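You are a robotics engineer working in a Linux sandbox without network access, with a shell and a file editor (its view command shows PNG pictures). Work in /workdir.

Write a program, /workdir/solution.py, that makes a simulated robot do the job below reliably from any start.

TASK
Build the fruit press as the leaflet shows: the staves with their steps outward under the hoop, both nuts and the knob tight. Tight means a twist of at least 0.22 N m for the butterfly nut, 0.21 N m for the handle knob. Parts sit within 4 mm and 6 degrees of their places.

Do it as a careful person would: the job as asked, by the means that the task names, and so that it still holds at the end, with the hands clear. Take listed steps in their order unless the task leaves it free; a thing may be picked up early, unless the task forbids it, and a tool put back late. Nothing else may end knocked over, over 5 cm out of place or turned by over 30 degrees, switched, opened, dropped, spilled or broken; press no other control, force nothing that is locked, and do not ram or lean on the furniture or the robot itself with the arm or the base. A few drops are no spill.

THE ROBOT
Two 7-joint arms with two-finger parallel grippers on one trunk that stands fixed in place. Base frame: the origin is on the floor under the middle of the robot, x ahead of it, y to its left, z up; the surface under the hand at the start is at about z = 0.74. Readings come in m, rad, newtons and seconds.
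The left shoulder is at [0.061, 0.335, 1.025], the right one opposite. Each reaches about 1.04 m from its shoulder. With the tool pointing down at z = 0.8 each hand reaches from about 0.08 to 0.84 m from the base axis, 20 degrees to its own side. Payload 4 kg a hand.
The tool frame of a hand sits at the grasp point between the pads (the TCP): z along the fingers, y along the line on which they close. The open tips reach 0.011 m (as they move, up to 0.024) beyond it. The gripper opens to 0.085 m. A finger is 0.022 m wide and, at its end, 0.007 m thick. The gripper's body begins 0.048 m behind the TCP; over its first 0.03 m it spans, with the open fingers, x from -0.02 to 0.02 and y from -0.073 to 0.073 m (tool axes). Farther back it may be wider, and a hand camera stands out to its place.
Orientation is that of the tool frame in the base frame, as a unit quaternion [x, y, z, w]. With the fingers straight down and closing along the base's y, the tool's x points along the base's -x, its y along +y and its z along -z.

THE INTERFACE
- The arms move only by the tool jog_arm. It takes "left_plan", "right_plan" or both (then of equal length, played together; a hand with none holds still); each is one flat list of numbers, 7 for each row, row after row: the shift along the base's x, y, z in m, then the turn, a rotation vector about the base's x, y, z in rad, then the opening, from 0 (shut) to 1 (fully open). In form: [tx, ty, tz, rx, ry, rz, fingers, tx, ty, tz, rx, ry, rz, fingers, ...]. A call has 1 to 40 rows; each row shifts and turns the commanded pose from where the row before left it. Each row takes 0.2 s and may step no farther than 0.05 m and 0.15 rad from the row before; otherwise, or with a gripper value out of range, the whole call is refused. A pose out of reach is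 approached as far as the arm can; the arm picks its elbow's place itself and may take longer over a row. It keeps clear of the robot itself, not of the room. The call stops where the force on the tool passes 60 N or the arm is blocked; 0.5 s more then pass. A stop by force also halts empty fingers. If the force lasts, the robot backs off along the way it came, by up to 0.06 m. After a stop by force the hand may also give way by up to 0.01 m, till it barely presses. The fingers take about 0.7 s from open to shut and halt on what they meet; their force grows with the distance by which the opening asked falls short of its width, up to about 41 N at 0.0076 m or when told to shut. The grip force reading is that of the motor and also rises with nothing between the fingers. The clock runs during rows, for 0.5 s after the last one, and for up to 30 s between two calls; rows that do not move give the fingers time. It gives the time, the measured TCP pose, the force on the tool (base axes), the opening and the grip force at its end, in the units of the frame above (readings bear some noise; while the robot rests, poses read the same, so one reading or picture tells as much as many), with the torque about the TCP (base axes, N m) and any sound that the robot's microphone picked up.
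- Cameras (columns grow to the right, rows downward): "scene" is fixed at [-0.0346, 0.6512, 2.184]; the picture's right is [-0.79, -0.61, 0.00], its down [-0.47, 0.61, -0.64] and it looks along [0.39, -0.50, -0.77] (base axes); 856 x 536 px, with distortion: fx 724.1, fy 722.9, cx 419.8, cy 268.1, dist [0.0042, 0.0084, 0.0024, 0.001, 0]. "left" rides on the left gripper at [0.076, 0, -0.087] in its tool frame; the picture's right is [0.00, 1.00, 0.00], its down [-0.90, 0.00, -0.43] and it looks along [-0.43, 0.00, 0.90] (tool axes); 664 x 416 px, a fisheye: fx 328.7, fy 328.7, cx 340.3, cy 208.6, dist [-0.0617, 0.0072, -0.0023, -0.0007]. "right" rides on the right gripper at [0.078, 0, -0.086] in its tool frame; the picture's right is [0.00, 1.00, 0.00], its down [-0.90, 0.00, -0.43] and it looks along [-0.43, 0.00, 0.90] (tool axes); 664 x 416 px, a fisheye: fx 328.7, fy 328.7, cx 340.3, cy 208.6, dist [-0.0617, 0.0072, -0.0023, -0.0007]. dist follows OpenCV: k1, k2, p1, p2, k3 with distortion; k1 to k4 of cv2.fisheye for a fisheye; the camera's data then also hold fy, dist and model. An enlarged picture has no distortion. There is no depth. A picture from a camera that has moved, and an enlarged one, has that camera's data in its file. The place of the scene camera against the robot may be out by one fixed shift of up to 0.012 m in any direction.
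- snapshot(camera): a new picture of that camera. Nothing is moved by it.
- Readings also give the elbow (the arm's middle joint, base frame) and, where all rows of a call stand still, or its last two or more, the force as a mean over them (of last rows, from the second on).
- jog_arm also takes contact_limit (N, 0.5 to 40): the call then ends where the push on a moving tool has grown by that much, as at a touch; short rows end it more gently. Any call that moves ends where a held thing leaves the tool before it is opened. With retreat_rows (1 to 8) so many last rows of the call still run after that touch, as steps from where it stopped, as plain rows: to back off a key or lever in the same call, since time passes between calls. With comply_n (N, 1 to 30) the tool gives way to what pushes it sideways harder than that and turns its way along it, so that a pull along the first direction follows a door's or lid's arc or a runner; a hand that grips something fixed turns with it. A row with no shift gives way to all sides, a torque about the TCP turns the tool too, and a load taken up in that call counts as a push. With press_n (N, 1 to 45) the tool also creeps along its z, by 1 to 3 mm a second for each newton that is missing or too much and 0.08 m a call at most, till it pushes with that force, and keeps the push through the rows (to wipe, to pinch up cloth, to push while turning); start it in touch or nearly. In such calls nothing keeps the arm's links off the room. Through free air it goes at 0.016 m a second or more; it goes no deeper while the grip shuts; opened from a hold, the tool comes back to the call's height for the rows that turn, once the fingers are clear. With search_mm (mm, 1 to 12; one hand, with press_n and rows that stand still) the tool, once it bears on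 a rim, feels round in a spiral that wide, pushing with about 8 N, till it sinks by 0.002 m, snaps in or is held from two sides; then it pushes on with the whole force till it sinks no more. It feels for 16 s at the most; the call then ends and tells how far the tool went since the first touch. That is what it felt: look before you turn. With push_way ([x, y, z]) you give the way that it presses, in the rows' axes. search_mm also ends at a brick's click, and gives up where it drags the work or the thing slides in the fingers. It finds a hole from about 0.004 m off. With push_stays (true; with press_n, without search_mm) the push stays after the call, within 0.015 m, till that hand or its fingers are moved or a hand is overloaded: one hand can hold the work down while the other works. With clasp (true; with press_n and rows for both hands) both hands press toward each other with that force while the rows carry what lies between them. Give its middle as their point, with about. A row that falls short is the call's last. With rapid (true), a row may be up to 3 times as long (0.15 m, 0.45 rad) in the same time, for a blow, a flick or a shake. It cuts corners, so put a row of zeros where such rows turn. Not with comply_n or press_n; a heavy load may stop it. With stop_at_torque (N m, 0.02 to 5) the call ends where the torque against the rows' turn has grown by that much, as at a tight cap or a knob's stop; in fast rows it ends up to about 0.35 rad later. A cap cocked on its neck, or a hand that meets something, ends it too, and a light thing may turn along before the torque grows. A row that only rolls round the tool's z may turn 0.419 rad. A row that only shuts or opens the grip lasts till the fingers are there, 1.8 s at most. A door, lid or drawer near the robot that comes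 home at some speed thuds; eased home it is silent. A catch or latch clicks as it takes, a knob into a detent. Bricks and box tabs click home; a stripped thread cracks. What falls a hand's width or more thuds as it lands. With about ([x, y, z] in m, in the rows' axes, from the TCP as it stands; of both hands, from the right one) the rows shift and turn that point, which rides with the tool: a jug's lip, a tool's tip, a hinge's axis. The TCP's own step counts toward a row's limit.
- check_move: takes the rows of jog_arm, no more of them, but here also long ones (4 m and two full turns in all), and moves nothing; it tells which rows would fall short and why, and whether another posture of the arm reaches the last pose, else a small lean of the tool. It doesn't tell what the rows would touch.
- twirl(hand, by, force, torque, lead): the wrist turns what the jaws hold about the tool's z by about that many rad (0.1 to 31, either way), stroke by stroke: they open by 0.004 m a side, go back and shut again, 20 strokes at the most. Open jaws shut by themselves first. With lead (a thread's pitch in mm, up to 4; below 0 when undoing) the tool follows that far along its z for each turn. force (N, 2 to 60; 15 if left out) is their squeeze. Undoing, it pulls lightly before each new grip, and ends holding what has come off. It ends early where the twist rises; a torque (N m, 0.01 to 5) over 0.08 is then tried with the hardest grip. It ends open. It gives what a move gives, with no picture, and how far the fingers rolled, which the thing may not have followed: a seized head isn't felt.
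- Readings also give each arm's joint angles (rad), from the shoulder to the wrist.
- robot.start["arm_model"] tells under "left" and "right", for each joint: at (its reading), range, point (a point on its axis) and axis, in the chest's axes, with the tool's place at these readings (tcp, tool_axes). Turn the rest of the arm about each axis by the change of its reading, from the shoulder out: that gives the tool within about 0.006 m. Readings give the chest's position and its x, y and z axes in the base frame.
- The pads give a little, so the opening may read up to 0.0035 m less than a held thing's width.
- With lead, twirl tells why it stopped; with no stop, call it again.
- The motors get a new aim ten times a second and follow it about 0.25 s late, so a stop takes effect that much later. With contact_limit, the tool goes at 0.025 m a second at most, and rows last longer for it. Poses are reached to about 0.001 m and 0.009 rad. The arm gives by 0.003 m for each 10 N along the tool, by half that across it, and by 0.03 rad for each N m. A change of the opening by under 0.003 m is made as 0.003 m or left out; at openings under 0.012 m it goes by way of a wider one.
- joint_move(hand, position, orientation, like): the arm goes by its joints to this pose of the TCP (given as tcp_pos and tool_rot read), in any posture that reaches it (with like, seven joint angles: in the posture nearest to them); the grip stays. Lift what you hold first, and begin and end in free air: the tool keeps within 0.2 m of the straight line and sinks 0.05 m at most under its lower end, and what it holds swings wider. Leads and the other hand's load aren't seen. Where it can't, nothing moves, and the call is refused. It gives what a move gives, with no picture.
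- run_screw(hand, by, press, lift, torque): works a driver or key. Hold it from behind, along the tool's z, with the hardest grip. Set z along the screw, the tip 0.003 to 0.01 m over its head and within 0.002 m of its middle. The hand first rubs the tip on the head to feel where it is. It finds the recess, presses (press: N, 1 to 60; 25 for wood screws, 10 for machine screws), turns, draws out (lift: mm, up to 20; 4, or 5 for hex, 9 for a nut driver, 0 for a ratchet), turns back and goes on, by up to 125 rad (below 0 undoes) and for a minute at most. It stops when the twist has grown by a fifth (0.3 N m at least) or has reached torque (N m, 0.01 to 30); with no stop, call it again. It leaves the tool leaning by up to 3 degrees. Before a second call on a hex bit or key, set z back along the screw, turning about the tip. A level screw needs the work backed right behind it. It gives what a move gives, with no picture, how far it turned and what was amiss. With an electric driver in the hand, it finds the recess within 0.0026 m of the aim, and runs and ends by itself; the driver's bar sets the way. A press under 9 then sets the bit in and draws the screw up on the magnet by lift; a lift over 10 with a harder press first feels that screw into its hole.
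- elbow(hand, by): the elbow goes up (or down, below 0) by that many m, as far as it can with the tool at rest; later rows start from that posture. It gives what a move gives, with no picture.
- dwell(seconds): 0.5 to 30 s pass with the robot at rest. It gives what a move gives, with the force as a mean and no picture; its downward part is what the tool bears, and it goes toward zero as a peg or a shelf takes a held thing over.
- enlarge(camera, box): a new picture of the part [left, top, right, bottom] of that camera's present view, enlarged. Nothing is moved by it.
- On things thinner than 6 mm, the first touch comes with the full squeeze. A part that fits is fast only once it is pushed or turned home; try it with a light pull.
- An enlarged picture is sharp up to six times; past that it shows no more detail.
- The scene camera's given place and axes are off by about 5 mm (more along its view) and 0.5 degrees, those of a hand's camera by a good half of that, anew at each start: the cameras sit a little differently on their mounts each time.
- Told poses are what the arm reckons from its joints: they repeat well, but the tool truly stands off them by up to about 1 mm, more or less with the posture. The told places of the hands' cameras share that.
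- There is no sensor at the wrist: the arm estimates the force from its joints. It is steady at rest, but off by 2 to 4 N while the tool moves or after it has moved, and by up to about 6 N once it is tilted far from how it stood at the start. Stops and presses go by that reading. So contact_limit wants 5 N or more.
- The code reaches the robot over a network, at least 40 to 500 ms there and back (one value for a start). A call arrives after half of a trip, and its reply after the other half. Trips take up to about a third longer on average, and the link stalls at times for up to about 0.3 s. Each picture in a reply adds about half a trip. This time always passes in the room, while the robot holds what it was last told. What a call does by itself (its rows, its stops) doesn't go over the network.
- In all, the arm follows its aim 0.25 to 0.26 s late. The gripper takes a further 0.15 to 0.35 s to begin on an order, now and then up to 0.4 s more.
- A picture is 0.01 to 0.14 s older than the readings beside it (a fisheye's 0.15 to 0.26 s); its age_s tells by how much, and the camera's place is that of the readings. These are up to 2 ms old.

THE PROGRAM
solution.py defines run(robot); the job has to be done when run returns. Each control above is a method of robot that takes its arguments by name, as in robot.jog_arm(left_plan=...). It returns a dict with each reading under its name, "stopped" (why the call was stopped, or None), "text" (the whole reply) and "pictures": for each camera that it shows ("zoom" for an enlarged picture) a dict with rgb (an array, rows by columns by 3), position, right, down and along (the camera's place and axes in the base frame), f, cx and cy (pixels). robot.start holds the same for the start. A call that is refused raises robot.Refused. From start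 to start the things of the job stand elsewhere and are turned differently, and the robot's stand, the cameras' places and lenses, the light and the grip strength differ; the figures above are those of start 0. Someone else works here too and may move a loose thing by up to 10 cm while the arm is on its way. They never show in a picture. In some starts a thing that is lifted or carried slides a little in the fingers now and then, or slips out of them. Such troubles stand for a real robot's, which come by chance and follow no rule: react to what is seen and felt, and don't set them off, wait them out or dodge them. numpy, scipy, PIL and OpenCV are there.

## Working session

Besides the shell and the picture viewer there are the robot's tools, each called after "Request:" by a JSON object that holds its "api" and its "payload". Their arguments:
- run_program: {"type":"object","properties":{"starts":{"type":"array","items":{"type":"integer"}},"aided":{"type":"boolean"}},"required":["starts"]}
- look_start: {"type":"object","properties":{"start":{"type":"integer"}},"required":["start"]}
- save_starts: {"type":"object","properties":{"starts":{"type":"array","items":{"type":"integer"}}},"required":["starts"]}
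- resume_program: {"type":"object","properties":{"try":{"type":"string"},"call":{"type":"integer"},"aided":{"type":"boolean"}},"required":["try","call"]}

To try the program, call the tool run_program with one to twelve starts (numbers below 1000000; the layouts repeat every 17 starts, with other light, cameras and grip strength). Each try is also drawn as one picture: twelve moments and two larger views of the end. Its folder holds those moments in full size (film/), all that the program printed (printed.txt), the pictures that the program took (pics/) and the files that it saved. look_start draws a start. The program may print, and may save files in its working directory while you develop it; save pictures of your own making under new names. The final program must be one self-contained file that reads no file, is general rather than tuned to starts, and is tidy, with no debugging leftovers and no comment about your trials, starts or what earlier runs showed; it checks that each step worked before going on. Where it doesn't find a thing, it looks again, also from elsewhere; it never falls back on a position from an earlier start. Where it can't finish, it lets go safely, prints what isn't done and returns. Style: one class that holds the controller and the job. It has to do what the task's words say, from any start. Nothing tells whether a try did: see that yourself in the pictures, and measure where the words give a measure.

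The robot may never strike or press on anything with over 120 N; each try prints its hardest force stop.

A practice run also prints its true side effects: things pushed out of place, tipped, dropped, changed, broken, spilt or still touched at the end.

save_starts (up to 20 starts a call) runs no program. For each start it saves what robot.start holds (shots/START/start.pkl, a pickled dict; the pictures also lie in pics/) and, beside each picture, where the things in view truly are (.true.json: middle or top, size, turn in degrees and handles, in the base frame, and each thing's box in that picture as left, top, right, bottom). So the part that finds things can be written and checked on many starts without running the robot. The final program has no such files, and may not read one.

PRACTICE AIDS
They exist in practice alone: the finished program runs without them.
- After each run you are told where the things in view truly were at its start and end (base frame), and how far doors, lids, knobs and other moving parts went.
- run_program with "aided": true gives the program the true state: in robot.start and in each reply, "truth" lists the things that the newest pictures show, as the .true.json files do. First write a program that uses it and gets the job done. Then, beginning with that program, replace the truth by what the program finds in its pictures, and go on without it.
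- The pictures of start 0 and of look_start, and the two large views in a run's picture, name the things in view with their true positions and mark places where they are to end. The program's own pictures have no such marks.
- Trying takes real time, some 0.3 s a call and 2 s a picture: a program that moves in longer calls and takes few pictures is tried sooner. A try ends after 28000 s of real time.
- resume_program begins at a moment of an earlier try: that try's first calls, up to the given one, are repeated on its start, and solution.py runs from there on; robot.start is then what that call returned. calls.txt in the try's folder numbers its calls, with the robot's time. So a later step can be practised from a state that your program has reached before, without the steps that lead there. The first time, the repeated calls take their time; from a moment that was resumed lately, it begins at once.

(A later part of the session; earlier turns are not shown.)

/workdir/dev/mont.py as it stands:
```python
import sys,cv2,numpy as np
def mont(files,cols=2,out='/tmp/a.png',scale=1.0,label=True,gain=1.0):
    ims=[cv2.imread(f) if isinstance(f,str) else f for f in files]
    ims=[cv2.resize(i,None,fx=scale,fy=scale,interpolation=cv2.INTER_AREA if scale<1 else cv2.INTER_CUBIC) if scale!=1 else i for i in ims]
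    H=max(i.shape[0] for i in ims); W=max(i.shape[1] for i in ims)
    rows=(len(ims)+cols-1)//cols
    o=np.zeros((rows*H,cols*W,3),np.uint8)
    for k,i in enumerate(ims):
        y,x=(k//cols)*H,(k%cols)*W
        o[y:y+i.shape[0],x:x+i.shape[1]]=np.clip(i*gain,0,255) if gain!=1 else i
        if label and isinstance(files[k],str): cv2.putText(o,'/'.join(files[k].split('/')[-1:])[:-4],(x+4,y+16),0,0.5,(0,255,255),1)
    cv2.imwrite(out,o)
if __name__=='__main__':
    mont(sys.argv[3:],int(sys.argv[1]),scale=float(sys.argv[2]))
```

```bash
cd /workdir && cat src/d_builder.py
```

```text
# ---------------------------------------------------------------- the controller and the job

class PressBuilder:
    """Keeps track of every thing on the table, and assembles the press with both arms.

    A thing has a place relative to its parent: a hand, another thing, or the base frame (None).
    A setback raises RuntimeError; the step is then tried again after a new survey.
    """

    PARK = {hand: pose(0.42, 0.48 * SIDE[hand], 1.08, rz=90 * DEG * SIDE[hand]) @ DOWN for hand in HANDS}
    LOOKOUTS = ({"left": ((0.45, 0.47, 1.08), (0.6, 0.27, 1.05), (0.48, 0.05, 1.08)),
                 "right": ((0.45, -0.5, 1.08), (0.6, -0.33, 1.05), (0.48, -0.1, 1.08))},
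                {"left": ((0.6, 0.42, 1.05), (0.42, 0.25, 1.06), (0.61, 0.1, 1.03)),
                 "right": ((0.6, -0.48, 1.05), (0.42, -0.3, 1.06), (0.61, -0.14, 1.03))})
    ATTEMPTS = 6
    GAP = 18 * MM

    def __init__(self, robot):
        self.robot = robot
        self.reading, self.tool = {}, {}
        self.note(robot.start)
        self.opening = {hand: 1.0 for hand in HANDS}
        self.mount = {hand: NOMINAL_MOUNT for hand in HANDS}
        self.lens = {hand: robot.start["pictures"][hand] for hand in HANDS}
        self.table_edge = MAP_X[0]
        self.surveys = 0
        self.things = {}
        for name in ("leaflet", "basin", "beam", "rack 1", "rack 2", "hoop", "handle", "nut 1", "nut 2", "knob"):
            self.add(name)
        for k in range(10):
            self.add(f"stave {k + 1}", f"rack {k // 5 + 1}", RACK_SLOTS[k % 5])

    # ------------------------------------------------------------ what is where

    def add(self, name, parent=None, place=None):
        kind = name.split()[0]
        self.things[name] = Record(name=name, kind=kind, shape=SHAPES[kind], parent=parent, place=place, grasp=None)

    def where(self, thing):
        """The thing's pose in the base frame, or None while it is lost."""
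        if thing.parent is None or thing.place is None:
            return thing.place
        parent = self.tool[thing.parent] if thing.parent in HANDS else self.where(self.things[thing.parent])
        return None if parent is None else parent @ thing.place

    def children(self, name):
        return [thing for thing in self.things.values() if thing.parent == name]

    def held(self, hand):
        return next(iter(self.children(hand)), None)

    def group(self, thing):
        return [thing] + self.children(thing.name)

    def bodies(self, things):
        return [(thing.shape, self.where(thing)) for thing in things if self.where(thing) is not None]

    def others(self, things):
        names = [thing.name for thing in things if thing is not None]
        return [thing for thing in self.things.values() if thing.name not in names]

    def bulk(self, things):
        """Points that outline the things, in the base frame."""
        return np.vstack([np.zeros((0, 3))] + [apply(place, shape.bulk) for shape, place in self.bodies(things)])

    def attach(self, thing, parent):
        place = self.where(thing)
        if parent is not None:
            place = inv(self.tool[parent] if parent in HANDS else self.where(self.things[parent])) @ place
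        thing.parent, thing.place = parent, place

    # ------------------------------------------------------------ moving

    def note(self, reply):
        self.reading.update(reply)
        for hand in HANDS:
            if hand + "_tcp_pos" in reply:
                self.tool[hand] = pose(*reply[hand + "_tcp_pos"], *Rotation.from_quat(reply[hand + "_tool_rot"]).as_rotvec())
        return reply

    def call(self, control, **arguments):
        try:
            return self.note(getattr(self.robot, control)(**arguments))
        except self.robot.Refused as refusal:
            raise RuntimeError(f"{control} was refused: {refusal}") from refusal

    def width(self, hand):
        return self.reading[hand + "_width"]

    def jog(self, hand, rows, **options):
        """Plays rows of shift and turn; returns why they were stopped, if they were."""
        for first in range(0, len(rows), 40):
            plan = [float(value) for row in rows[first:first + 40] for value in (*row, self.opening[hand])]
            stopped = self.call("jog_arm", **{hand + "_plan": plan}, **options)["stopped"]
            if stopped:
                return stopped
        return None

    def move(self, hand, *goals, pace=0.045, **options):
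        """Goes through the goals; returns why it was stopped, if it was."""
        here, rows = self.tool[hand], []
        roll = -SIDE[hand] * self.reading[hand + "_joint angles"][6]
        for goal in goals:
            for there in glide(hand, here, goal, roll, pace):
                rows.append(np.r_[there[:3, 3] - here[:3, 3], numbers(there @ inv(here))[3:]])
                here = there
            roll = 0.0
        return self.jog(hand, rows + [np.zeros(6)], **options)

    def go(self, hand, *goals, **options):
        """A move through free air, which has to arrive, and with what the hand holds."""
        stopped = self.move(hand, *goals, **options)
        self.check_hold(hand)
        if stopped:
            raise RuntimeError(f"the {hand} hand was stopped: {stopped}")
        miss = numbers(inv(goals[-1]) @ self.tool[hand])
        if norm(miss[:3]) > 0.01 or norm(miss[3:]) > 0.05:
            raise RuntimeError(f"the {hand} hand fell short")

    def set_width(self, hand, width):
        self.opening[hand] = min(1.0, width / FULL_WIDTH)
        self.jog(hand, [np.zeros(6)])

    def check_hold(self, hand):
        thing = self.held(hand)
        if thing is not None and self.width(hand) < max(0.5 * thing.grasp.width, thing.grasp.width - 0.012):
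            thing.parent = thing.place = None
            raise RuntimeError(f"the {thing.name} left the fingers")

    def cruise_height(self, hand, tool):
        """The height of the TCP at which the hand, so turned, and its load pass over everything."""
        lowest = apply(tool, gripper_model(0.0).bulk)[:, 2].min()
        load = self.held(hand)
        if load is not None:
            lowest = min(lowest, apply(tool @ load.place, load.shape.bulk)[:, 2].min())
        top = self.bulk(self.others([load, self.things["leaflet"]]))[:, 2].max(initial=TABLE + 0.18)
        return tool[2, 3] - lowest + top + 0.015

    def travel(self, hand, goal, width=None):
        """Goes up, over everything and down to the goal, with the other hand out of the way."""
        for other in HANDS:
            if other != hand and SIDE[other] * self.tool[other][1, 3] < 0.4:
                self.park(other)
        here = self.tool[hand]
        height = max(self.cruise_height(hand, here), self.cruise_height(hand, goal))
        if width is not None:
            self.go(hand, *ascent(hand, here, height))
            self.opening[hand] = min(1.0, width / FULL_WIDTH)
            here = self.tool[hand]
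        self.go(hand, *ascent(hand, here, height), *ascent(hand, goal, height)[::-1], goal)

    def park(self, hand):
        self.go(hand, *ascent(hand, self.tool[hand], self.cruise_height(hand, self.tool[hand])), self.PARK[hand])

    # ------------------------------------------------------------ seeing

    def picture(self, hand, points=None):
        """A view from the hand's camera: the whole of it, or enlarged on these points."""
        if points is None:
            picture = self.call("snapshot", camera=hand)["pictures"][hand]
        else:
            lens = self.lens[hand]
            wide = Record(camera=self.tool[hand] @ self.mount[hand], f=lens["f"], centre=(lens["cx"], lens["cy"]),
                          fisheye=lens["dist"][:4])
            size = np.array(lens["rgb"].shape[1::-1])
            pixels = np.clip(project(wide, points), 0, size)
            side = int(np.clip(np.ptp(pixels, axis=0).max() + 30, 110, size[1]))
            corner = np.clip((pixels.min(0) + pixels.max(0) - side) / 2, 0, size - side).astype(int)
            picture = self.call("enlarge", camera=hand, box=[*corner.tolist(), *(corner + side).tolist()])["pictures"]["zoom"]
        view = make_view(picture, self.mount[hand], self.width(hand))
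        self.tool[hand] = view.tool
        return view

    def calibrate(self, hand):
        """Learns how the camera sits on its mount from the open pads."""
        pads = pads_model()
        views = []
        for chosen, limits in ((pads.points, (0.007,) * 3 + (0.008,) * 3),
                               (pads.points[pads.points[:, 1] > 0], (0.002,) * 3 + (0.01,) * 3),
                               (pads.points[pads.points[:, 1] < 0], (0.002,) * 3 + (0.01,) * 3)):
            views.append(self.picture(hand, apply(self.tool[hand], chosen)))
            for view in views:
                view.camera = self.mount[hand]
            motion, agreement = fit_edges(views, [(pads, np.eye(4))], lambda view: [], self.mount[hand], limits)
            self.mount[hand] = inv(motion) @ self.mount[hand]
        if agreement < 0.6:
            raise RuntimeError(f"the {hand} camera could not be calibrated")

    def match(self, views, things, frame, limits):
        """Fits things, as one rigid group, to the views; the rest of the scene may hide parts of them."""
        rest = self.bodies(self.others(things))
        return fit_edges(views, self.bodies(things), lambda view: rest + [(gripper_model(view.width, False), view.tool)],
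                         frame, limits)

    def refit(self, views, thing, leeway):
        """Corrects the place of a thing that stands on the table; returns how well the views agree."""
        x, y = thing.place[:2, 3]
        thing.place = pose(x, y, TABLE, rz=heading(thing.place[:3, 0]))
        leeway = min(leeway, thing.shape.radius / 2)
        limits = (leeway, 0.05 if thing.kind == "leaflet" else leeway, 0.002, 0.004, 0.004, leeway / thing.shape.radius)
        motion, agreement = self.match(views, self.group(thing), thing.place, limits)
        thing.place = motion @ thing.place
        return agreement

    def refit_held(self, view, thing):
        """Corrects the place of a thing between the pads; a slide is believed only if it fits clearly better."""
        pads = view.tool @ pose(z=0.014)
        turn = 1 / max(thing.shape.radius, 0.02)
        (motion, agreement), slid = (self.match([view], [thing], pads, (leeway, 0.0004, leeway, 0.01, leeway * turn, 0.01))
                                     for leeway in (0.0008, 0.007))
        if slid[1] > agreement + 0.12:
            motion, agreement = slid
        thing.place = inv(view.tool) @ motion @ self.where(thing)
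        return agreement

    def search(self, views, thing):
        """Seeks a lost thing all over the table, first by its colour and outline and then by its edges."""
        colour, yaws = LOOKS[thing.kind]
        members = [(thing.shape, np.eye(4))] + [(child.shape, child.place) for child in self.children(thing.name)]
        nearest = self.table_edge
        if thing.kind == "leaflet":
            members, nearest = [(model([box(0, 14, -211, 211, 0, 6, "paper")]), np.eye(4))], nearest + 0.2
        maps = colour_maps(views, colour, self.bodies(self.things.values()))
        allowed = np.broadcast_to((MAP_X > nearest)[:, None], maps[0].shape)
        best, best_place = 0.0, None
        for likeness, thing.place in best_matches(maps, stencil(members), np.array(yaws) * DEG, allowed, 4):
            agreement = self.refit(views, thing, 0.013) if likeness > 0.2 else 0.0
            if agreement > 0.35 and likeness + agreement > max(best, 0.85):
                best, best_place = likeness + agreement, thing.place
        thing.place = best_place

    def survey(self):
        """Looks over the whole table, confirms what is known and seeks what is not."""
        views = []
        for hand in sorted(HANDS, key=lambda hand: SIDE[hand] * self.tool[hand][1, 3]):
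            spots = self.LOOKOUTS[self.surveys % 2][hand]
            if self.held(hand) is None:
                self.park(hand)
                self.opening[hand] = 1.0
            for spot in spots[::-1]:
                self.travel(hand, pose(*spot, rz=90 * DEG * SIDE[hand]) @ DOWN)
                views.append(add_maps(self.picture(hand)))
        self.surveys += 1
        if self.table_edge == MAP_X[0]:
            floor = colour_maps(views, "warm", [])[0][:140, np.abs(MAP_Y) < 0.5].mean(1)
            self.table_edge = MAP_X[3 + np.argmax(floor[:-6] - floor[6:])]
        loose = self.children(None)
        for thing in loose:
            if thing.place is not None and thing.kind != "leaflet" and self.refit(views, thing, 0.004) < 0.5:
                thing.place = None
        for thing in loose:
            if thing.place is None:
                self.search(views, thing)

    def observe(self, hand, thing, points=None):
        """Measures a thing, with what stands in it, and what the hand holds, in one enlarged picture."""
        load = self.held(hand)
        view = self.picture(hand, self.bulk([thing]) if points is None else points)
        root = thing if thing.parent is None else self.things[thing.parent]
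        if self.refit([view], root, 0.006) < 0.4:
            root.place = None
            raise RuntimeError(f"the {root.name} is not where it was")
        if load is not None and self.refit_held(view, load) < 0.3:
            raise RuntimeError(f"the {load.name} sits askew in the fingers")
        return view

    # ------------------------------------------------------------ planning

    @staticmethod
    def clearance(tool, width, obstacles):
        """The least distance of the gripper from the obstacle points; the table has to be clear by 1 mm."""
        gripper = gripper_model(round(width, 3))
        if apply(tool, gripper.bulk)[:, 2].min() < TABLE + 1 * MM:
            return 0.0
        local = apply(inv(tool), obstacles)
        local = local[((local > gripper.low - 0.01) & (local < gripper.high + 0.01)).all(1)]
        return distances(gripper, local).min(initial=0.01)

    def approachable(self, hand, tool, width, obstacles):
        way = [raised(tool, height) for height in (0, 0.01, 0.02, 0.035)] + ascent(hand, tool, 0.95)
        return all(self.clearance(step, width, obstacles) > 2.5 * MM for step in way)

    def plan(self, thing, seats, final=True):
        """The easiest (hand, grasp, seat's index) that takes a thing from where it is to one of the seats."""
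        start, options = self.where(thing), []
        lift = 0.02 if thing.kind == "stave" else 0.008
        for hand, grip in itertools.product(HANDS, GRASPS[thing.kind]):
            cost = grip.cost + strain(hand, start @ grip.place) + strain(hand, raised(start @ grip.place, lift))
            if np.isfinite(cost) and (grip.final or not final):
                for index, seat in enumerate(seats):
                    above = raised(seat @ grip.place, ENTRY[thing.kind] + 0.008)
                    options.append((cost + 2 * strain(hand, above), hand, grip, index))
        everything, rest = self.bulk(self.things.values()), self.bulk(self.others([thing]))
        blocked = set()
        for cost, hand, grip, index in sorted(options, key=lambda option: option[0]):
            if np.isfinite(cost) and (hand, id(grip)) not in blocked:
                if not self.approachable(hand, start @ grip.place, grip.width + self.GAP, everything):
                    blocked.add((hand, id(grip)))
                elif self.approachable(hand, seats[index] @ grip.place, grip.width + 0.012, rest):
                    return hand, grip, index
        return None

    # ------------------------------------------------------------ handling

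    def take(self, hand, thing, grip):
        """Comes down on a thing, measuring it on the way, and shuts the fingers on it."""
        width = grip.width + self.GAP
        target = self.where(thing) @ grip.place
        heights = [0.035] if target[2, 3] > 0.83 else [0.89 - target[2, 3], 0.035]
        self.travel(hand, drawn_in(hand, raised(target, heights[0])), width)
        self.observe(hand, thing)
        for height in heights[1:]:
            self.go(hand, drawn_in(hand, raised(self.where(thing) @ grip.place, height)), pace=0.03)
            self.observe(hand, thing)
        target = self.where(thing) @ grip.place
        self.go(hand, drawn_in(hand, raised(target, 0.025)), target, contact_limit=12)
        self.set_width(hand, 0)
        if abs(self.width(hand) - grip.width + 1.5 * MM) > 3.5 * MM:
            self.set_width(hand, width)
            raise RuntimeError(f"the fingers missed the {thing.name}")
        x, _, z, _, turn, _ = numbers(inv(self.tool[hand]) @ target)
        thing.parent, thing.place, thing.grasp = hand, pose(x, 0, z, ry=turn) @ inv(grip.place), grip

    def release(self, hand, parent):
        thing = self.held(hand)
        self.attach(thing, parent)
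        self.set_width(hand, thing.grasp.width + 0.012)

    def align(self, hand, thing, holder, seat):
        """Brings the held thing to just above its entry, by pictures that show it together with its seat."""
        def above(height):
            return raised(self.where(holder) @ seat, ENTRY[thing.kind] + height) @ inv(thing.place)

        def error():
            return numbers(inv(above(0.003) @ thing.place) @ self.where(thing))

        def look():
            load, near = self.bulk([thing]), self.bulk(self.group(holder))
            near = near[norm(near - (self.where(holder) @ seat)[:3, 3], axis=1) < thing.shape.radius + 0.02]
            self.observe(hand, holder, np.vstack((load, near)))

        cruise = self.cruise_height(hand, above(0))
        if self.tool[hand][2, 3] > above(0.03)[2, 3] or norm(error()[:2]) > 0.01:
            self.travel(hand, ascent(hand, above(0.03), cruise)[-1])
            look()
            self.go(hand, *ascent(hand, above(0.008), self.tool[hand][2, 3])[::-1], above(0.008), pace=0.03)
        for _ in range(3):
            look()
            off = error()
            self.debug("align", np.round(off * 1000, 1))
            self.go(hand, above(0.003))
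            if norm(off[:2]) < 1.5 * MM and norm(off[3:]) * thing.shape.radius < 1.5 * MM:
                break
        for _ in range(2):
            off = (above(0.003) @ thing.place - self.where(thing))[:2, 3]
            self.debug("left", np.round(error() * 1000, 1))
            if norm(off) > 0.5 * MM:
                self.go(hand, pose(*0.8 * off) @ self.tool[hand])

    def lower(self, hand, distance, force):
        """Goes straight down till the tool meets that force; returns how far it went."""
        height = self.tool[hand][2, 3]
        self.move(hand, raised(self.tool[hand], -distance), pace=0.004, contact_limit=force)
        self.check_hold(hand)
        return height - self.tool[hand][2, 3]

    def insert(self, hand, thing, holder, seat):
        for _ in range(3):
            self.align(hand, thing, holder, seat)
            drop = self.where(thing)[2, 3] - (self.where(holder) @ seat)[2, 3]
            went = self.lower(hand, drop + 0.006, 14)
            self.debug("insert", thing.name, "short by", round((drop - went) * 1000, 1))
            if went > drop - 0.003:
                break
            self.go(hand, raised(self.tool[hand], went + 0.004))
        else:
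            raise RuntimeError(f"the {thing.name} did not go in")
        self.release(hand, holder.name)
        self.go(hand, drawn_in(hand, raised(self.tool[hand], 0.04)), pace=0.02)
        thing.place = seat

    def run(self):
        for hand in HANDS:
            self.park(hand)
        for hand in HANDS:
            self.calibrate(hand)
        self.survey()
        basin = self.things["basin"]
        for half in (SLOTS[:5], SLOTS[5:]):
            free = list(half)
            while free:
                staves = [thing for thing in self.things.values() if thing.kind == "stave" and thing.parent != "basin"]
                stave = min(staves, key=lambda thing: norm(self.where(thing)[:3, 3] - SHOULDER["left"]))
                hand, grip, index = self.plan(stave, [self.where(basin) @ slot for slot in free])
                self.take(hand, stave, grip)
                self.insert(hand, stave, basin, free.pop(index))
        for name, seats in (("hoop", [pose(z=SLOT_FLOOR + 0.079, rz=end) for end in BOTH_ENDS]),
                            ("beam", [pose(z=0.1, rz=end) for end in BOTH_ENDS])):
            thing = self.things[name]
            hand, grip, index = self.plan(thing, [self.where(basin) @ seat for seat in seats])
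            self.take(hand, thing, grip)
            self.insert(hand, thing, basin, seats[index])


def run(robot):
    PressBuilder(robot).run()
```

```bash
cd /workdir; ls runs/010_start9 | head -100; python3 dev/mont.py 2 0.8 runs/010_start9/o029.jpg runs/010_start9/o030.jpg runs/010_start9/o031.jpg runs/010_start9/o033.jpg
```

```text
calls.txt
film
film.png
log.txt
o013.jpg
o014.jpg
o015.jpg
o016.jpg
o017.jpg
o018.jpg
o019.jpg
o020.jpg
o021.jpg
o022.jpg
o023.jpg
o024.jpg
o025.jpg
o026.jpg
o027.jpg
o028.jpg
o029.jpg
o030.jpg
o031.jpg
o032.jpg
o033.jpg
pics
printed.txt
solution.py
states.pkl
v001.jpg
v001.pkl
v002.jpg
v002.pkl
v003.jpg
v003.pkl
v004.jpg
v004.pkl
v005.jpg
v005.pkl
v006.jpg
v006.pkl
v007.jpg
v007.pkl
v008.jpg
v008.pkl
v009.jpg
v009.pkl
v010.jpg
v010.pkl
v011.jpg
v011.pkl
v012.jpg
v012.pkl
v013.jpg
v013.pkl
v014.jpg
v014.pkl
v015.jpg
v015.pkl
v016.jpg
v016.pkl
v017.jpg
v017.pkl
v018.jpg
v018.pkl
v019.jpg
v019.pkl
v020.jpg
v020.pkl
v021.jpg
v021.pkl
v022.jpg
v022.pkl
v023.jpg
v023.pkl
v024.jpg
v024.pkl
v025.jpg
v025.pkl
v026.jpg
v026.pkl
v027.jpg
v027.pkl
v028.jpg
v028.pkl
v029.jpg
v029.pkl
v030.jpg
v030.pkl
v031.jpg
v031.pkl
v032.jpg
v032.pkl
v033.jpg
v033.pkl
```

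View /tmp/a.png

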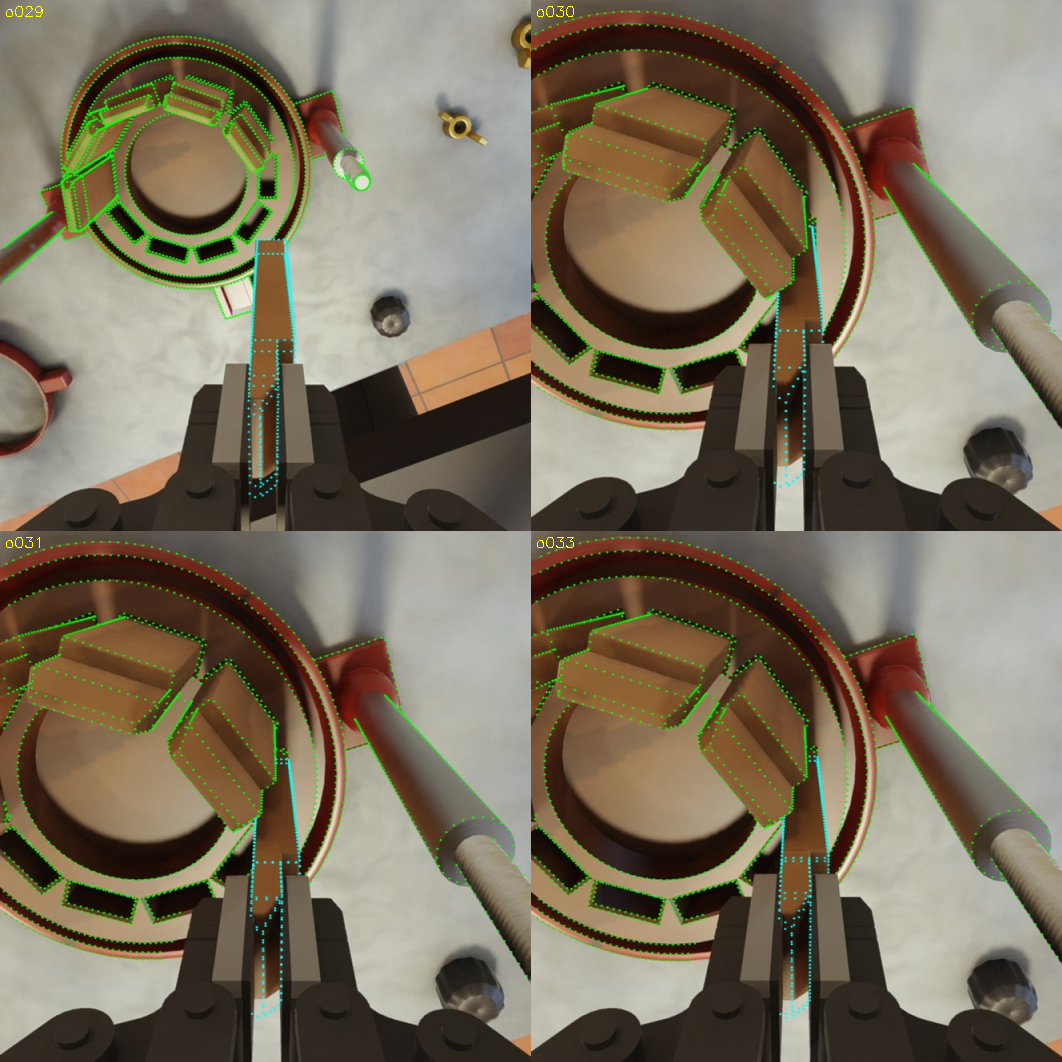

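```bash
cd /workdir && sed -n 1,175p runs/010_start9/log.txt | cut -c1-170 | grep -v "^#.* jog_a r" | sed -n 18,175p
```

```text
    v15 fit stave 10+0 ag 0.68 n 154 d [-0.  -0.   0.  -0.7 -0.3  0. ]
    v15 fit stave 10+0 ag 0.72 n 154 d [-0.7 -0.   1.4 -0.9 10.2 -0. ]
    align [ 0.8  0.7  5.   2.5 -4.2 -0.3]
#32 t74 jog_a l n2  [0.5281, 0.0336, 0.8756] F [0.2, -1.4, -0.5] w 0.0062 q7 -0.414 el 1.32 
    left [-0.9  0.9  0.6 -3.1  7.5  0.5]
#33 t75 jog_a l n2  [0.5282, 0.0323, 0.8756] F [0.5, -1.0, 1.9] w 0.0062 q7 -0.414 el 1.32 
    left [-0.3 -0.2  0.6 -3.1  7.5  0.5]
#34 t78 jog_a l n11 {'contact_limit': 14} [0.5285, 0.0327, 0.8546] F [0.5, 1.4, 2.4] w 0.0062 q7 -0.426 el 1.31 STOP in row 11 (left hand): limit was asked; the commanded
    insert stave 10 short by 1.4
#35 t80 jog_a l n1  [0.5285, 0.0327, 0.8546] F [0.8, 0.7, 1.9] w 0.0179 q7 -0.426 el 1.31 
#36 t81 jog_a l n5  [0.5281, 0.0324, 0.8945] F [-0.6, -2.1, -0.6] w 0.0179 q7 -0.401 el 1.33 
#37 t83 jog_a l n5  [0.5285, 0.0323, 0.9593] F [0.3, -2.1, 2.2] w 0.0179 q7 -0.363 el 1.34 
#38 t89 jog_a l n24  [0.5312, 0.3012, 0.8861] F [-0.1, -0.2, 1.9] w 0.0242 q7 -1.696 el 1.38 
    v16 fit rack 2+4 ag 0.84 n 310 d [ 0.2  0.5 -0.1  0.8 -0.1 -0.6]
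#40 t92 jog_a l n3 {'contact_limit': 12} [0.5311, 0.3018, 0.8504] F [1.4, 0.3, 0.9] w 0.0242 q7 -1.689 el 1.37 
#41 t93 jog_a l n1  [0.5311, 0.3017, 0.8506] F [1.4, 0.3, 1.0] w 0.0062 q7 -1.689 el 1.37 
#42 t100 jog_a l n31  [0.5517, 0.0092, 1.0402] F [0.9, -0.3, 0.7] w 0.0062 q7 0.279 el 1.33 
    v17 fit basin+1 ag 0.82 n 1652 d [ 0.3  0.4 -1.   0.6 -0.3 -0.4]
    v17 fit stave 9+0 ag 0.73 n 155 d [-0.  -0.   0.  -0.6  0.6 -0.2]
    v17 fit stave 9+0 ag 0.73 n 166 d [-0.8 -0.   1.1 -0.4  9.  -0.1]
#44 t103 jog_a l n10  [0.5516, 0.009, 0.8806] F [0.7, -2.2, 1.7] w 0.0062 q7 0.197 el 1.29 
    v18 fit basin+1 ag 0.96 n 1095 d [-0.4 -0.4 -1.6  0.  -0.3  1. ]
    v18 fit stave 9+0 ag 0.75 n 154 d [-0.  -0.  -0.  -0.7  0.4 -0.3]
    v18 fit stave 9+0 ag 0.76 n 154 d [-0.3 -0.   0.2 -0.6  3.7 -0.3]
    align [ 1.2 -0.7  5.4 -4.5 -5.7 -2.8]
#46 t105 jog_a l n2  [0.5518, 0.0096, 0.8751] F [0.3, -0.1, 2.1] w 0.0062 q7 0.192 el 1.29 
    left [-0.9  1.2  0.3  1.5  7.3 -2.7]
#47 t106 jog_a l n2  [0.551, 0.0089, 0.8751] F [-0.5, 0.6, 2.5] w 0.0062 q7 0.19 el 1.29 
    left [-0.5 -0.   0.3 -0.2  6.3 -3.7]
#48 t107 jog_a l n2  [0.5511, 0.0089, 0.8752] F [-0.3, 0.7, 2.4] w 0.0062 q7 0.19 el 1.29 
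#49 t110 jog_a l n11 {'contact_limit': 14} [0.5516, 0.0089, 0.8546] F [-1.6, 1.8, 11.7] w 0.0062 q7 0.18 el 1.28 
    insert stave 9 short by 1.6
#50 t111 jog_a l n1  [0.5515, 0.009, 0.8545] F [1.5, -1.2, -0.4] w 0.0179 q7 0.182 el 1.28 
#51 t113 jog_a l n5  [0.5511, 0.0085, 0.8879] F [-1.8, 0.4, -0.2] w 0.0179 q7 0.201 el 1.3 
#52 t115 jog_a l n5  [0.5511, 0.0081, 0.9591] F [-1.9, -1.9, 1.6] w 0.0179 q7 0.244 el 1.32 
#53 t119 jog_a l n14  [0.5312, 0.2652, 0.8852] F [-0.2, -0.4, 1.8] w 0.0242 q7 0.955 el 1.35 
    v19 fit rack 2+3 ag 0.90 n 278 d [-0.   0.1 -0.2 -0.8  0.   2.4]
#55 t121 jog_a l n3 {'contact_limit': 12} [0.5324, 0.2657, 0.8506] F [0.4, 0.1, 2.2] w 0.0242 q7 0.92 el 1.34 
#56 t123 jog_a l n1  [0.5325, 0.2657, 0.8508] F [0.5, 0.1, 2.1] w 0.0062 q7 0.92 el 1.34 
#57 t128 jog_a l n24  [0.5115, -0.0674, 1.0406] F [-0.1, 0.0, -1.4] w 0.0062 q7 -1.016 el 1.32 
    v20 fit basin+2 ag 0.81 n 1773 d [-0.   0.4 -1.   0.5 -0.  -0.6]
    v20 fit stave 8+0 ag 0.55 n 155 d [-0.1  0.  -0.   0.2 -0.9  0.2]
    v20 fit stave 8+0 ag 0.66 n 164 d [ -2.4   0.   -1.1  -0.5 -11.9   0.1]
#59 t132 jog_a l n10  [0.512, -0.0659, 0.8818] F [-1.2, -0.5, 0.5] w 0.0062 q7 -1.072 el 1.3 
    v21 fit basin+2 ag 0.94 n 1115 d [-0.1 -0.4 -1.3  0.2  0.8  0.2]
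    v21 fit stave 8+0 ag 0.61 n 155 d [-0.  -0.  -0.   1.  -0.6 -0.1]
    v21 fit stave 8+0 ag 0.70 n 154 d [-1.1 -0.   0.4  1.1  1.2  0. ]
    align [ 0.2 -0.1  6.4  3.3 -3.8  1. ]
#61 t133 jog_a l n2  [0.5121, -0.0664, 0.875] F [0.3, -0.8, -0.1] w 0.0062 q7 -1.073 el 1.3 
    left [-0.4 -0.7 -0.4  1.1 -5.3  1.9]
#62 t134 jog_a l n2  [0.5123, -0.0678, 0.8749] F [0.9, -0.8, -0.2] w 0.0062 q7 -1.073 el 1.3 
    left [-0.3  0.7 -0.5  1.1 -5.3  1.9]
#63 t135 jog_a l n2  [0.5115, -0.0672, 0.8753] F [2.4, -1.6, 0.1] w 0.0062 q7 -1.075 el 1.3 
#64 t138 jog_a l n10 {'contact_limit': 14} [0.5122, -0.0676, 0.855] F [2.5, 2.3, 12.5] w 0.0062 q7 -1.08 el 1.29 
    insert stave 8 short by 1.4
#65 t140 jog_a l n1  [0.5122, -0.0675, 0.8549] F [1.0, -1.2, 0.5] w 0.0179 q7 -1.079 el 1.29 
#66 t142 jog_a l n5  [0.512, -0.0676, 0.8877] F [0.1, 0.6, -1.1] w 0.0179 q7 -1.066 el 1.3 
#67 t143 jog_a l n5  [0.5112, -0.0672, 0.9586] F [-1.0, -0.5, 0.4] w 0.0179 q7 -1.04 el 1.32 
#68 t149 jog_a l n21  [0.5325, 0.2289, 0.8852] F [-1.2, 2.2, 1.1] w 0.0242 q7 0.859 el 1.35 
    v22 fit rack 2+2 ag 0.87 n 277 d [ 0.  -0.4  0.  -0.9 -0.  -0.5]
#70 t151 jog_a l n3 {'contact_limit': 12} [0.5327, 0.2298, 0.8512] F [-0.2, -0.3, 1.5] w 0.0242 q7 0.836 el 1.33 
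#71 t153 jog_a l n1  [0.5326, 0.2296, 0.8512] F [-0.1, -0.2, 1.1] w 0.0062 q7 0.836 el 1.33 
#72 t159 jog_a l n29  [0.5419, -0.053, 1.0411] F [0.3, 0.4, -0.3] w 0.0062 q7 -1.543 el 1.31 
    v23 fit basin+3 ag 0.86 n 1693 d [-0.1  0.2 -1.   0.5  0.8  0.3]
    v23 fit stave 7+0 ag 0.62 n 166 d [-0.  -0.  -0.   1.2 -0.9 -0.1]
    v23 fit stave 7+0 ag 0.72 n 155 d [-1.7 -0.   0.7  0.7  8.8 -0. ]
#74 t162 jog_a l n10  [0.5413, -0.0519, 0.8806] F [-1.0, -2.2, -0.2] w 0.0062 q7 -1.599 el 1.29 
    v24 fit basin+3 ag 0.90 n 1199 d [ 0.2 -0.1 -1.3  0.5  0.8  0. ]
    v24 fit stave 7+0 ag 0.58 n 156 d [-0.  -0.  -0.   0.5 -0.8 -0. ]
    v24 fit stave 7+0 ag 0.63 n 165 d [-0.4 -0.  -0.5  0.3  0.5  0.1]
    align [ 0.4 -0.   5.  -1.2 -4.  -1. ]
#76 t164 jog_a l n2  [0.542, -0.0517, 0.8761] F [0.4, -1.2, -0.7] w 0.0062 q7 -1.604 el 1.29 
    left [-2.  -0.1  0.5 -2.   4.6 -1.9]
#77 t165 jog_a l n2  [0.5405, -0.0534, 0.876] F [0.7, -1.8, -0.4] w 0.0062 q7 -1.607 el 1.29 
    left [ 0.3  0.1  0.4 -2.   4.6 -1.9]
#78 t168 jog_a l n11 {'contact_limit': 14} [0.5414, -0.0534, 0.8552] F [-0.3, 1.6, 11.5] w 0.0062 q7 -1.613 el 1.28 
    insert stave 7 short by 1.4
#79 t170 jog_a l n1  [0.5412, -0.0532, 0.855] F [0.4, -2.5, 0.8] w 0.0179 q7 -1.609 el 1.28 
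#80 t172 jog_a l n5  [0.5401, -0.0533, 0.8887] F [0.8, -1.2, 0.5] w 0.0179 q7 -1.6 el 1.3 
#81 t174 jog_a l n5  [0.5404, -0.053, 0.9592] F [-1.2, 1.1, -1.4] w 0.0179 q7 -1.576 el 1.31 
#82 t178 jog_a l n14  [0.5332, 0.1931, 0.8854] F [-0.7, -2.2, 1.4] w 0.0242 q7 -1.937 el 1.37 
    v25 fit rack 2+1 ag 0.91 n 218 d [ 0.4  0.2 -0.1  0.1  0.  -1.6]
#84 t180 jog_a l n3 {'contact_limit': 12} [0.5333, 0.193, 0.8507] F [-0.7, -1.6, 0.0] w 0.0242 q7 -1.936 el 1.36 
#85 t182 jog_a l n1  [0.5332, 0.193, 0.8507] F [-0.8, -1.7, -0.1] w 0.0062 q7 -1.936 el 1.36 
#86 t190 jog_a l n36  [0.5557, -0.0219, 1.0405] F [0.8, 1.8, 0.4] w 0.0062 q7 0.874 el 1.3 
    v26 fit basin+4 ag 0.84 n 1846 d [ 0.3 -0.2 -1.3  0.3 -0.8 -0.4]
    v26 fit stave 6+0 ag 0.78 n 166 d [-0.   0.   0.  -1.2  0.2  0. ]
    v26 fit stave 6+0 ag 0.76 n 154 d [-1.2  0.   1.3 -0.9  8.8  0. ]
#88 t193 jog_a l n10  [0.5567, -0.0223, 0.8802] F [1.0, -0.3, 0.7] w 0.0062 q7 0.756 el 1.27 
    v27 fit basin+4 ag 0.83 n 1233 d [-0.4  0.1 -1.6  0.3 -0.4 -0.4]
    v27 fit stave 6+0 ag 0.65 n 122 d [ 0.  -0.  -0.   0.8  0.3 -0.3]
    v27 fit stave 6+0 ag 0.63 n 124 d [ 0.5 -0.  -0.3  0.6 -3.  -0.2]
    align [ 0.7  0.5  5.   3.  -2.7 -1.2]
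#90 t194 jog_a l n2  [0.5567, -0.0215, 0.8759] F [-0.6, -2.3, -0.6] w 0.0062 q7 0.745 el 1.27 
    left [-1.2  0.2  0.9 -3.7  2.5 -1.8]
#91 t195 jog_a l n2  [0.5568, -0.0228, 0.8756] F [-0.7, -0.1, -2.2] w 0.0062 q7 0.745 el 1.26 
    left [ 0.1  0.5  0.6 -3.7  2.5 -1.8]
#92 t196 jog_a l n2  [0.5568, -0.0228, 0.8756] F [-0.8, -0.1, -2.3] w 0.0062 q7 0.745 el 1.26 
#93 t199 jog_a l n11 {'contact_limit': 14} [0.5567, -0.0223, 0.8548] F [0.8, -1.5, 2.2] w 0.0062 q7 0.735 el 1.26 STOP in row 11 (left hand): limit was asked; the command
    insert stave 6 short by 1.6
#94 t201 jog_a l n1  [0.5567, -0.0223, 0.8548] F [0.7, -2.0, 1.8] w 0.0179 q7 0.735 el 1.26 
#95 t202 jog_a l n5  [0.5568, -0.0221, 0.8954] F [1.3, 0.8, -0.5] w 0.0179 q7 0.761 el 1.27 
#96 t204 jog_a l n5  [0.5566, -0.0221, 0.9587] F [1.8, -0.7, -0.6] w 0.0179 q7 0.805 el 1.29 
#97 t208 jog_a l n14  [0.6714, 0.1819, 0.8855] F [0.9, -0.6, 0.6] w 0.0242 q7 1.276 el 1.25 
    v28 fit rack 1+5 ag 0.87 n 353 d [ 0.6  3.5  0.  -0.7  0.3 68.1]
#99 t211 jog_a l n3 {'contact_limit': 12} [0.6726, 0.1832, 0.8502] F [0.1, -1.2, -0.6] w 0.0242 q7 1.204 el 1.24 
#100 t212 jog_a l n1  [0.6727, 0.1831, 0.8505] F [-0.2, -1.5, -0.5] w 0.0062 q7 1.204 el 1.24 
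#101 t217 jog_a l n21  [0.4789, -0.0622, 1.0409] F [-0.4, -1.6, -1.0] w 0.0062 q7 -0.48 el 1.34 
    v29 fit basin+5 ag 0.83 n 1860 d [-0.1  0.3 -1.3  0.5 -0.6  0.4]
    v29 fit stave 1+0 ag 0.36 n 165 d [-0.   0.  -0.   1.1 -0.4  0.1]
    v29 fit stave 1+0 ag 0.55 n 152 d [ -2.7  -0.1  -0.7   3.8 -33.7  -0.8]
#103 t220 jog_a l n10  [0.482, -0.0621, 0.8796] F [0.7, -2.6, -0.7] w 0.0062 q7 -0.579 el 1.32 
    v30 fit basin+5 ag 0.84 n 1168 d [ 0.  -0.2 -1.6  0.8 -0.5  3.6]
    v30 fit stave 1+0 ag 0.61 n 118 d [ 0.   0.  -0.  -0.4  0.2  0.2]
    v30 fit stave 1+0 ag 0.63 n 119 d [ 0.3  0.  -0.4 -0.1  0.8  0.1]
    align [-0.5 -0.4  5.2 -1.1  6.4 -4.4]
#105 t222 jog_a l n2  [0.482, -0.0624, 0.875] F [0.3, -1.7, 3.0] w 0.0062 q7 -0.579 el 1.31 
    left [ 0.1 -1.6  0.9 -7.1 -2.1 -4.9]
#106 t223 jog_a l n2  [0.4821, -0.0637, 0.8753] F [1.0, -1.1, 3.3] w 0.0062 q7 -0.581 el 1.31 
    left [-0.5 -0.5  1.2 -7.1 -2.1 -4.9]
#107 t224 jog_a l n2  [0.4809, -0.0642, 0.8751] F [2.4, -1.3, 3.4] w 0.0062 q7 -0.585 el 1.31 
#108 t226 jog_a l n11 {'contact_limit': 14} [0.4803, -0.0645, 0.8746] F [-2.6, 1.7, 1.8] w 0.0062 q7 -0.579 el 1.31 STOP in row 5 (left hand): limit was asked; the comman
    insert stave 1 short by 22.3
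#109 t227 jog_a l n2  [0.4807, -0.0644, 0.879] F [1.3, 0.9, -0.1] w 0.0062 q7 -0.578 el 1.32 
    v31 fit basin+5 ag 0.85 n 1204 d [-0.2 -0.3 -1.8  0.7  0.1 -3. ]
    v31 fit stave 1+0 ag 0.57 n 122 d [-0.  -0.  -0.   2.3 -0.4 -0.3]
    v31 fit stave 1+0 ag 0.54 n 123 d [  0.3  -0.   -0.1   1.5 -21.7  -0.2]
    align [ 0.2  1.7  4.6 -4.9 -2.  -1.3]
#111 t229 jog_a l n2  [0.482, -0.0621, 0.8749] F [0.6, -1.0, 0.4] w 0.0062 q7 -0.578 el 1.31 
    v32 fit basin+5 ag 0.85 n 1143 d [ 0.2  0.1 -1.6  0.9  0.5 -0.4]
    v32 fit stave 1+0 ag 0.52 n 116 d [ 0.   0.  -0.  -0.8  0.2  0.2]
    v32 fit stave 1+0 ag 0.54 n 115 d [ 1.6 -0.   2.4  0.6 -4.6 -0.1]
    align [ 0.3 -0.   0.5  3.8 -3.5  7.3]
#113 t230 jog_a l n2  [0.4819, -0.0625, 0.8748] F [-0.7, -0.9, 0.9] w 0.0062 q7 -0.579 el 1.32 
    left [-1.1 -1.4  0.8 -3.6  7.1 -1.5]
#114 t232 jog_a l n2  [0.4804, -0.0633, 0.8749] F [0.1, 0.4, 0.7] w 0.0062 q7 -0.581 el 1.32 
    left [-0.2 -0.   0.9 -3.6  7.1 -1.5]
#115 t233 jog_a l n11 {'contact_limit': 14} [0.4805, -0.0636, 0.8746] F [2.1, -1.9, 1.2] w 0.0062 q7 -0.581 el 1.32 STOP in row 5 (left hand): limit was asked; the comman
    insert stave 1 short by 22.4
#116 t234 jog_a l n2  [0.4806, -0.0635, 0.8789] F [-2.2, -0.5, -1.5] w 0.0062 q7 -0.578 el 1.32 
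    v33 fit basin+5 ag 0.85 n 1160 d [-0.1 -0.1 -1.8  0.6  0.5  0.1]
    v33 fit stave 1+0 ag 0.57 n 121 d [-0.  -0.  -0.   1.7 -0.5 -0.1]
    v33 fit stave 1+0 ag 0.59 n 122 d [  0.7  -0.    0.5   0.8 -29.5  -0.1]
    align [ 0.1  1.1  4.4 -4.   6.8 -1.7]
#118 t236 jog_a l n2  [0.4817, -0.0619, 0.8742] F [-0.8, -2.9, -3.2] w 0.0062 q7 -0.567 el 1.31 
    left [ 0.4 -1.3  0.4  1.1 -4.  -1.7]
#119 t237 jog_a l n2  [0.4814, -0.0628, 0.8744] F [-1.4, -1.3, -2.1] w 0.0062 q7 -0.569 el 1.32 
    left [ 0.2 -0.3  0.6  1.1 -4.  -1.7]
#120 t240 jog_a l n11 {'contact_limit': 14} [0.4814, -0.0628, 0.8568] F [0.4, -0.4, 0.8] w 0.0062 q7 -0.576 el 1.31 STOP in row 9 (left hand): limit was asked; the comman
    insert stave 1 short by 4.8
#121 t241 jog_a l n2  [0.4814, -0.0625, 0.8785] F [0.7, -0.1, -1.0] w 0.0062 q7 -0.562 el 1.32 
Traceback (most recent call last):
  File "solution.py", line 1051, in run
```

```bash
cd /workdir && cat dev/off.py dev/mont.py && python3 - <<'E'
import cv2, numpy as np
ims=[]
for f,box in (("v029",(290,260,420,640)),("o029",(290,260,420,640)),("v026",(290,260,420,640)),("o026",(290,260,420,640))):
    im=cv2.imread(f"runs/010_start9/{f}.jpg")[box[1]:box[3],box[0]:box[2]]
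    ims.append(cv2.resize(im,None,fx=2.6,fy=2.6,interpolation=cv2.INTER_CUBIC))
cv2.imwrite("/tmp/a.png",np.hstack(ims))
E
```

```text
import sys,pickle,time,glob
exec(''.join(open(f).read() for f in sorted(glob.glob('/workdir/src/[a-c]_*.py'))))
from mont import mont
from layouts import truth
def pic(path):
    p=pickle.load(open(path+'.pkl','rb')); p['rgb']=cv2.imread(path+'.png')[:,:,::-1]; return p
def view_of(path,mount=NOMINAL_MOUNT):
    p=pic(path); v=make_view(p,mount,p.get('width',FULL_WIDTH)); v.rgb=p['rgb']; return v
def draw(v,sets,scale=1):
    im=cv2.resize(np.ascontiguousarray(v.rgb[:,:,::-1]),None,fx=scale,fy=scale)
    for (b,bl),col in zip(sets,[(0,255,0),(255,255,0),(255,0,255)]*9):
        for u in project(v,visible_edges(v,b,bl)[0]): cv2.circle(im,tuple(np.round(((u+.5)*scale-.5)*16).astype(int)),10,col,-1,cv2.LINE_AA,4)
    return im
PADS=pads_model()
def calib(d):
    mount=NOMINAL_MOUNT
    for names,lim in((('f',),(.007,.007,.007,.008,.008,.008)),(('f','fa','fb'),(.002,.002,.002,.01,.01,.01))):
        vs=[view_of(d+n,mount) for n in names]
        for v in vs: v.camera=mount
        m,sc=fit_edges(vs,[(PADS,np.eye(4))],lambda v:[],mount,lim); mount=inv(m)@mount
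    return mount,sc
import sys,cv2,numpy as np
def mont(files,cols=2,out='/tmp/a.png',scale=1.0,label=True,gain=1.0):
    ims=[cv2.imread(f) if isinstance(f,str) else f for f in files]
    ims=[cv2.resize(i,None,fx=scale,fy=scale,interpolation=cv2.INTER_AREA if scale<1 else cv2.INTER_CUBIC) if scale!=1 else i for i in ims]
    H=max(i.shape[0] for i in ims); W=max(i.shape[1] for i in ims)
    rows=(len(ims)+cols-1)//cols
    o=np.zeros((rows*H,cols*W,3),np.uint8)
    for k,i in enumerate(ims):
        y,x=(k//cols)*H,(k%cols)*W
        o[y:y+i.shape[0],x:x+i.shape[1]]=np.clip(i*gain,0,255) if gain!=1 else i
        if label and isinstance(files[k],str): cv2.putText(o,'/'.join(files[k].split('/')[-1:])[:-4],(x+4,y+16),0,0.5,(0,255,255),1)
    cv2.imwrite(out,o)
if __name__=='__main__':
    mont(sys.argv[3:],int(sys.argv[1]),scale=float(sys.argv[2]))
```

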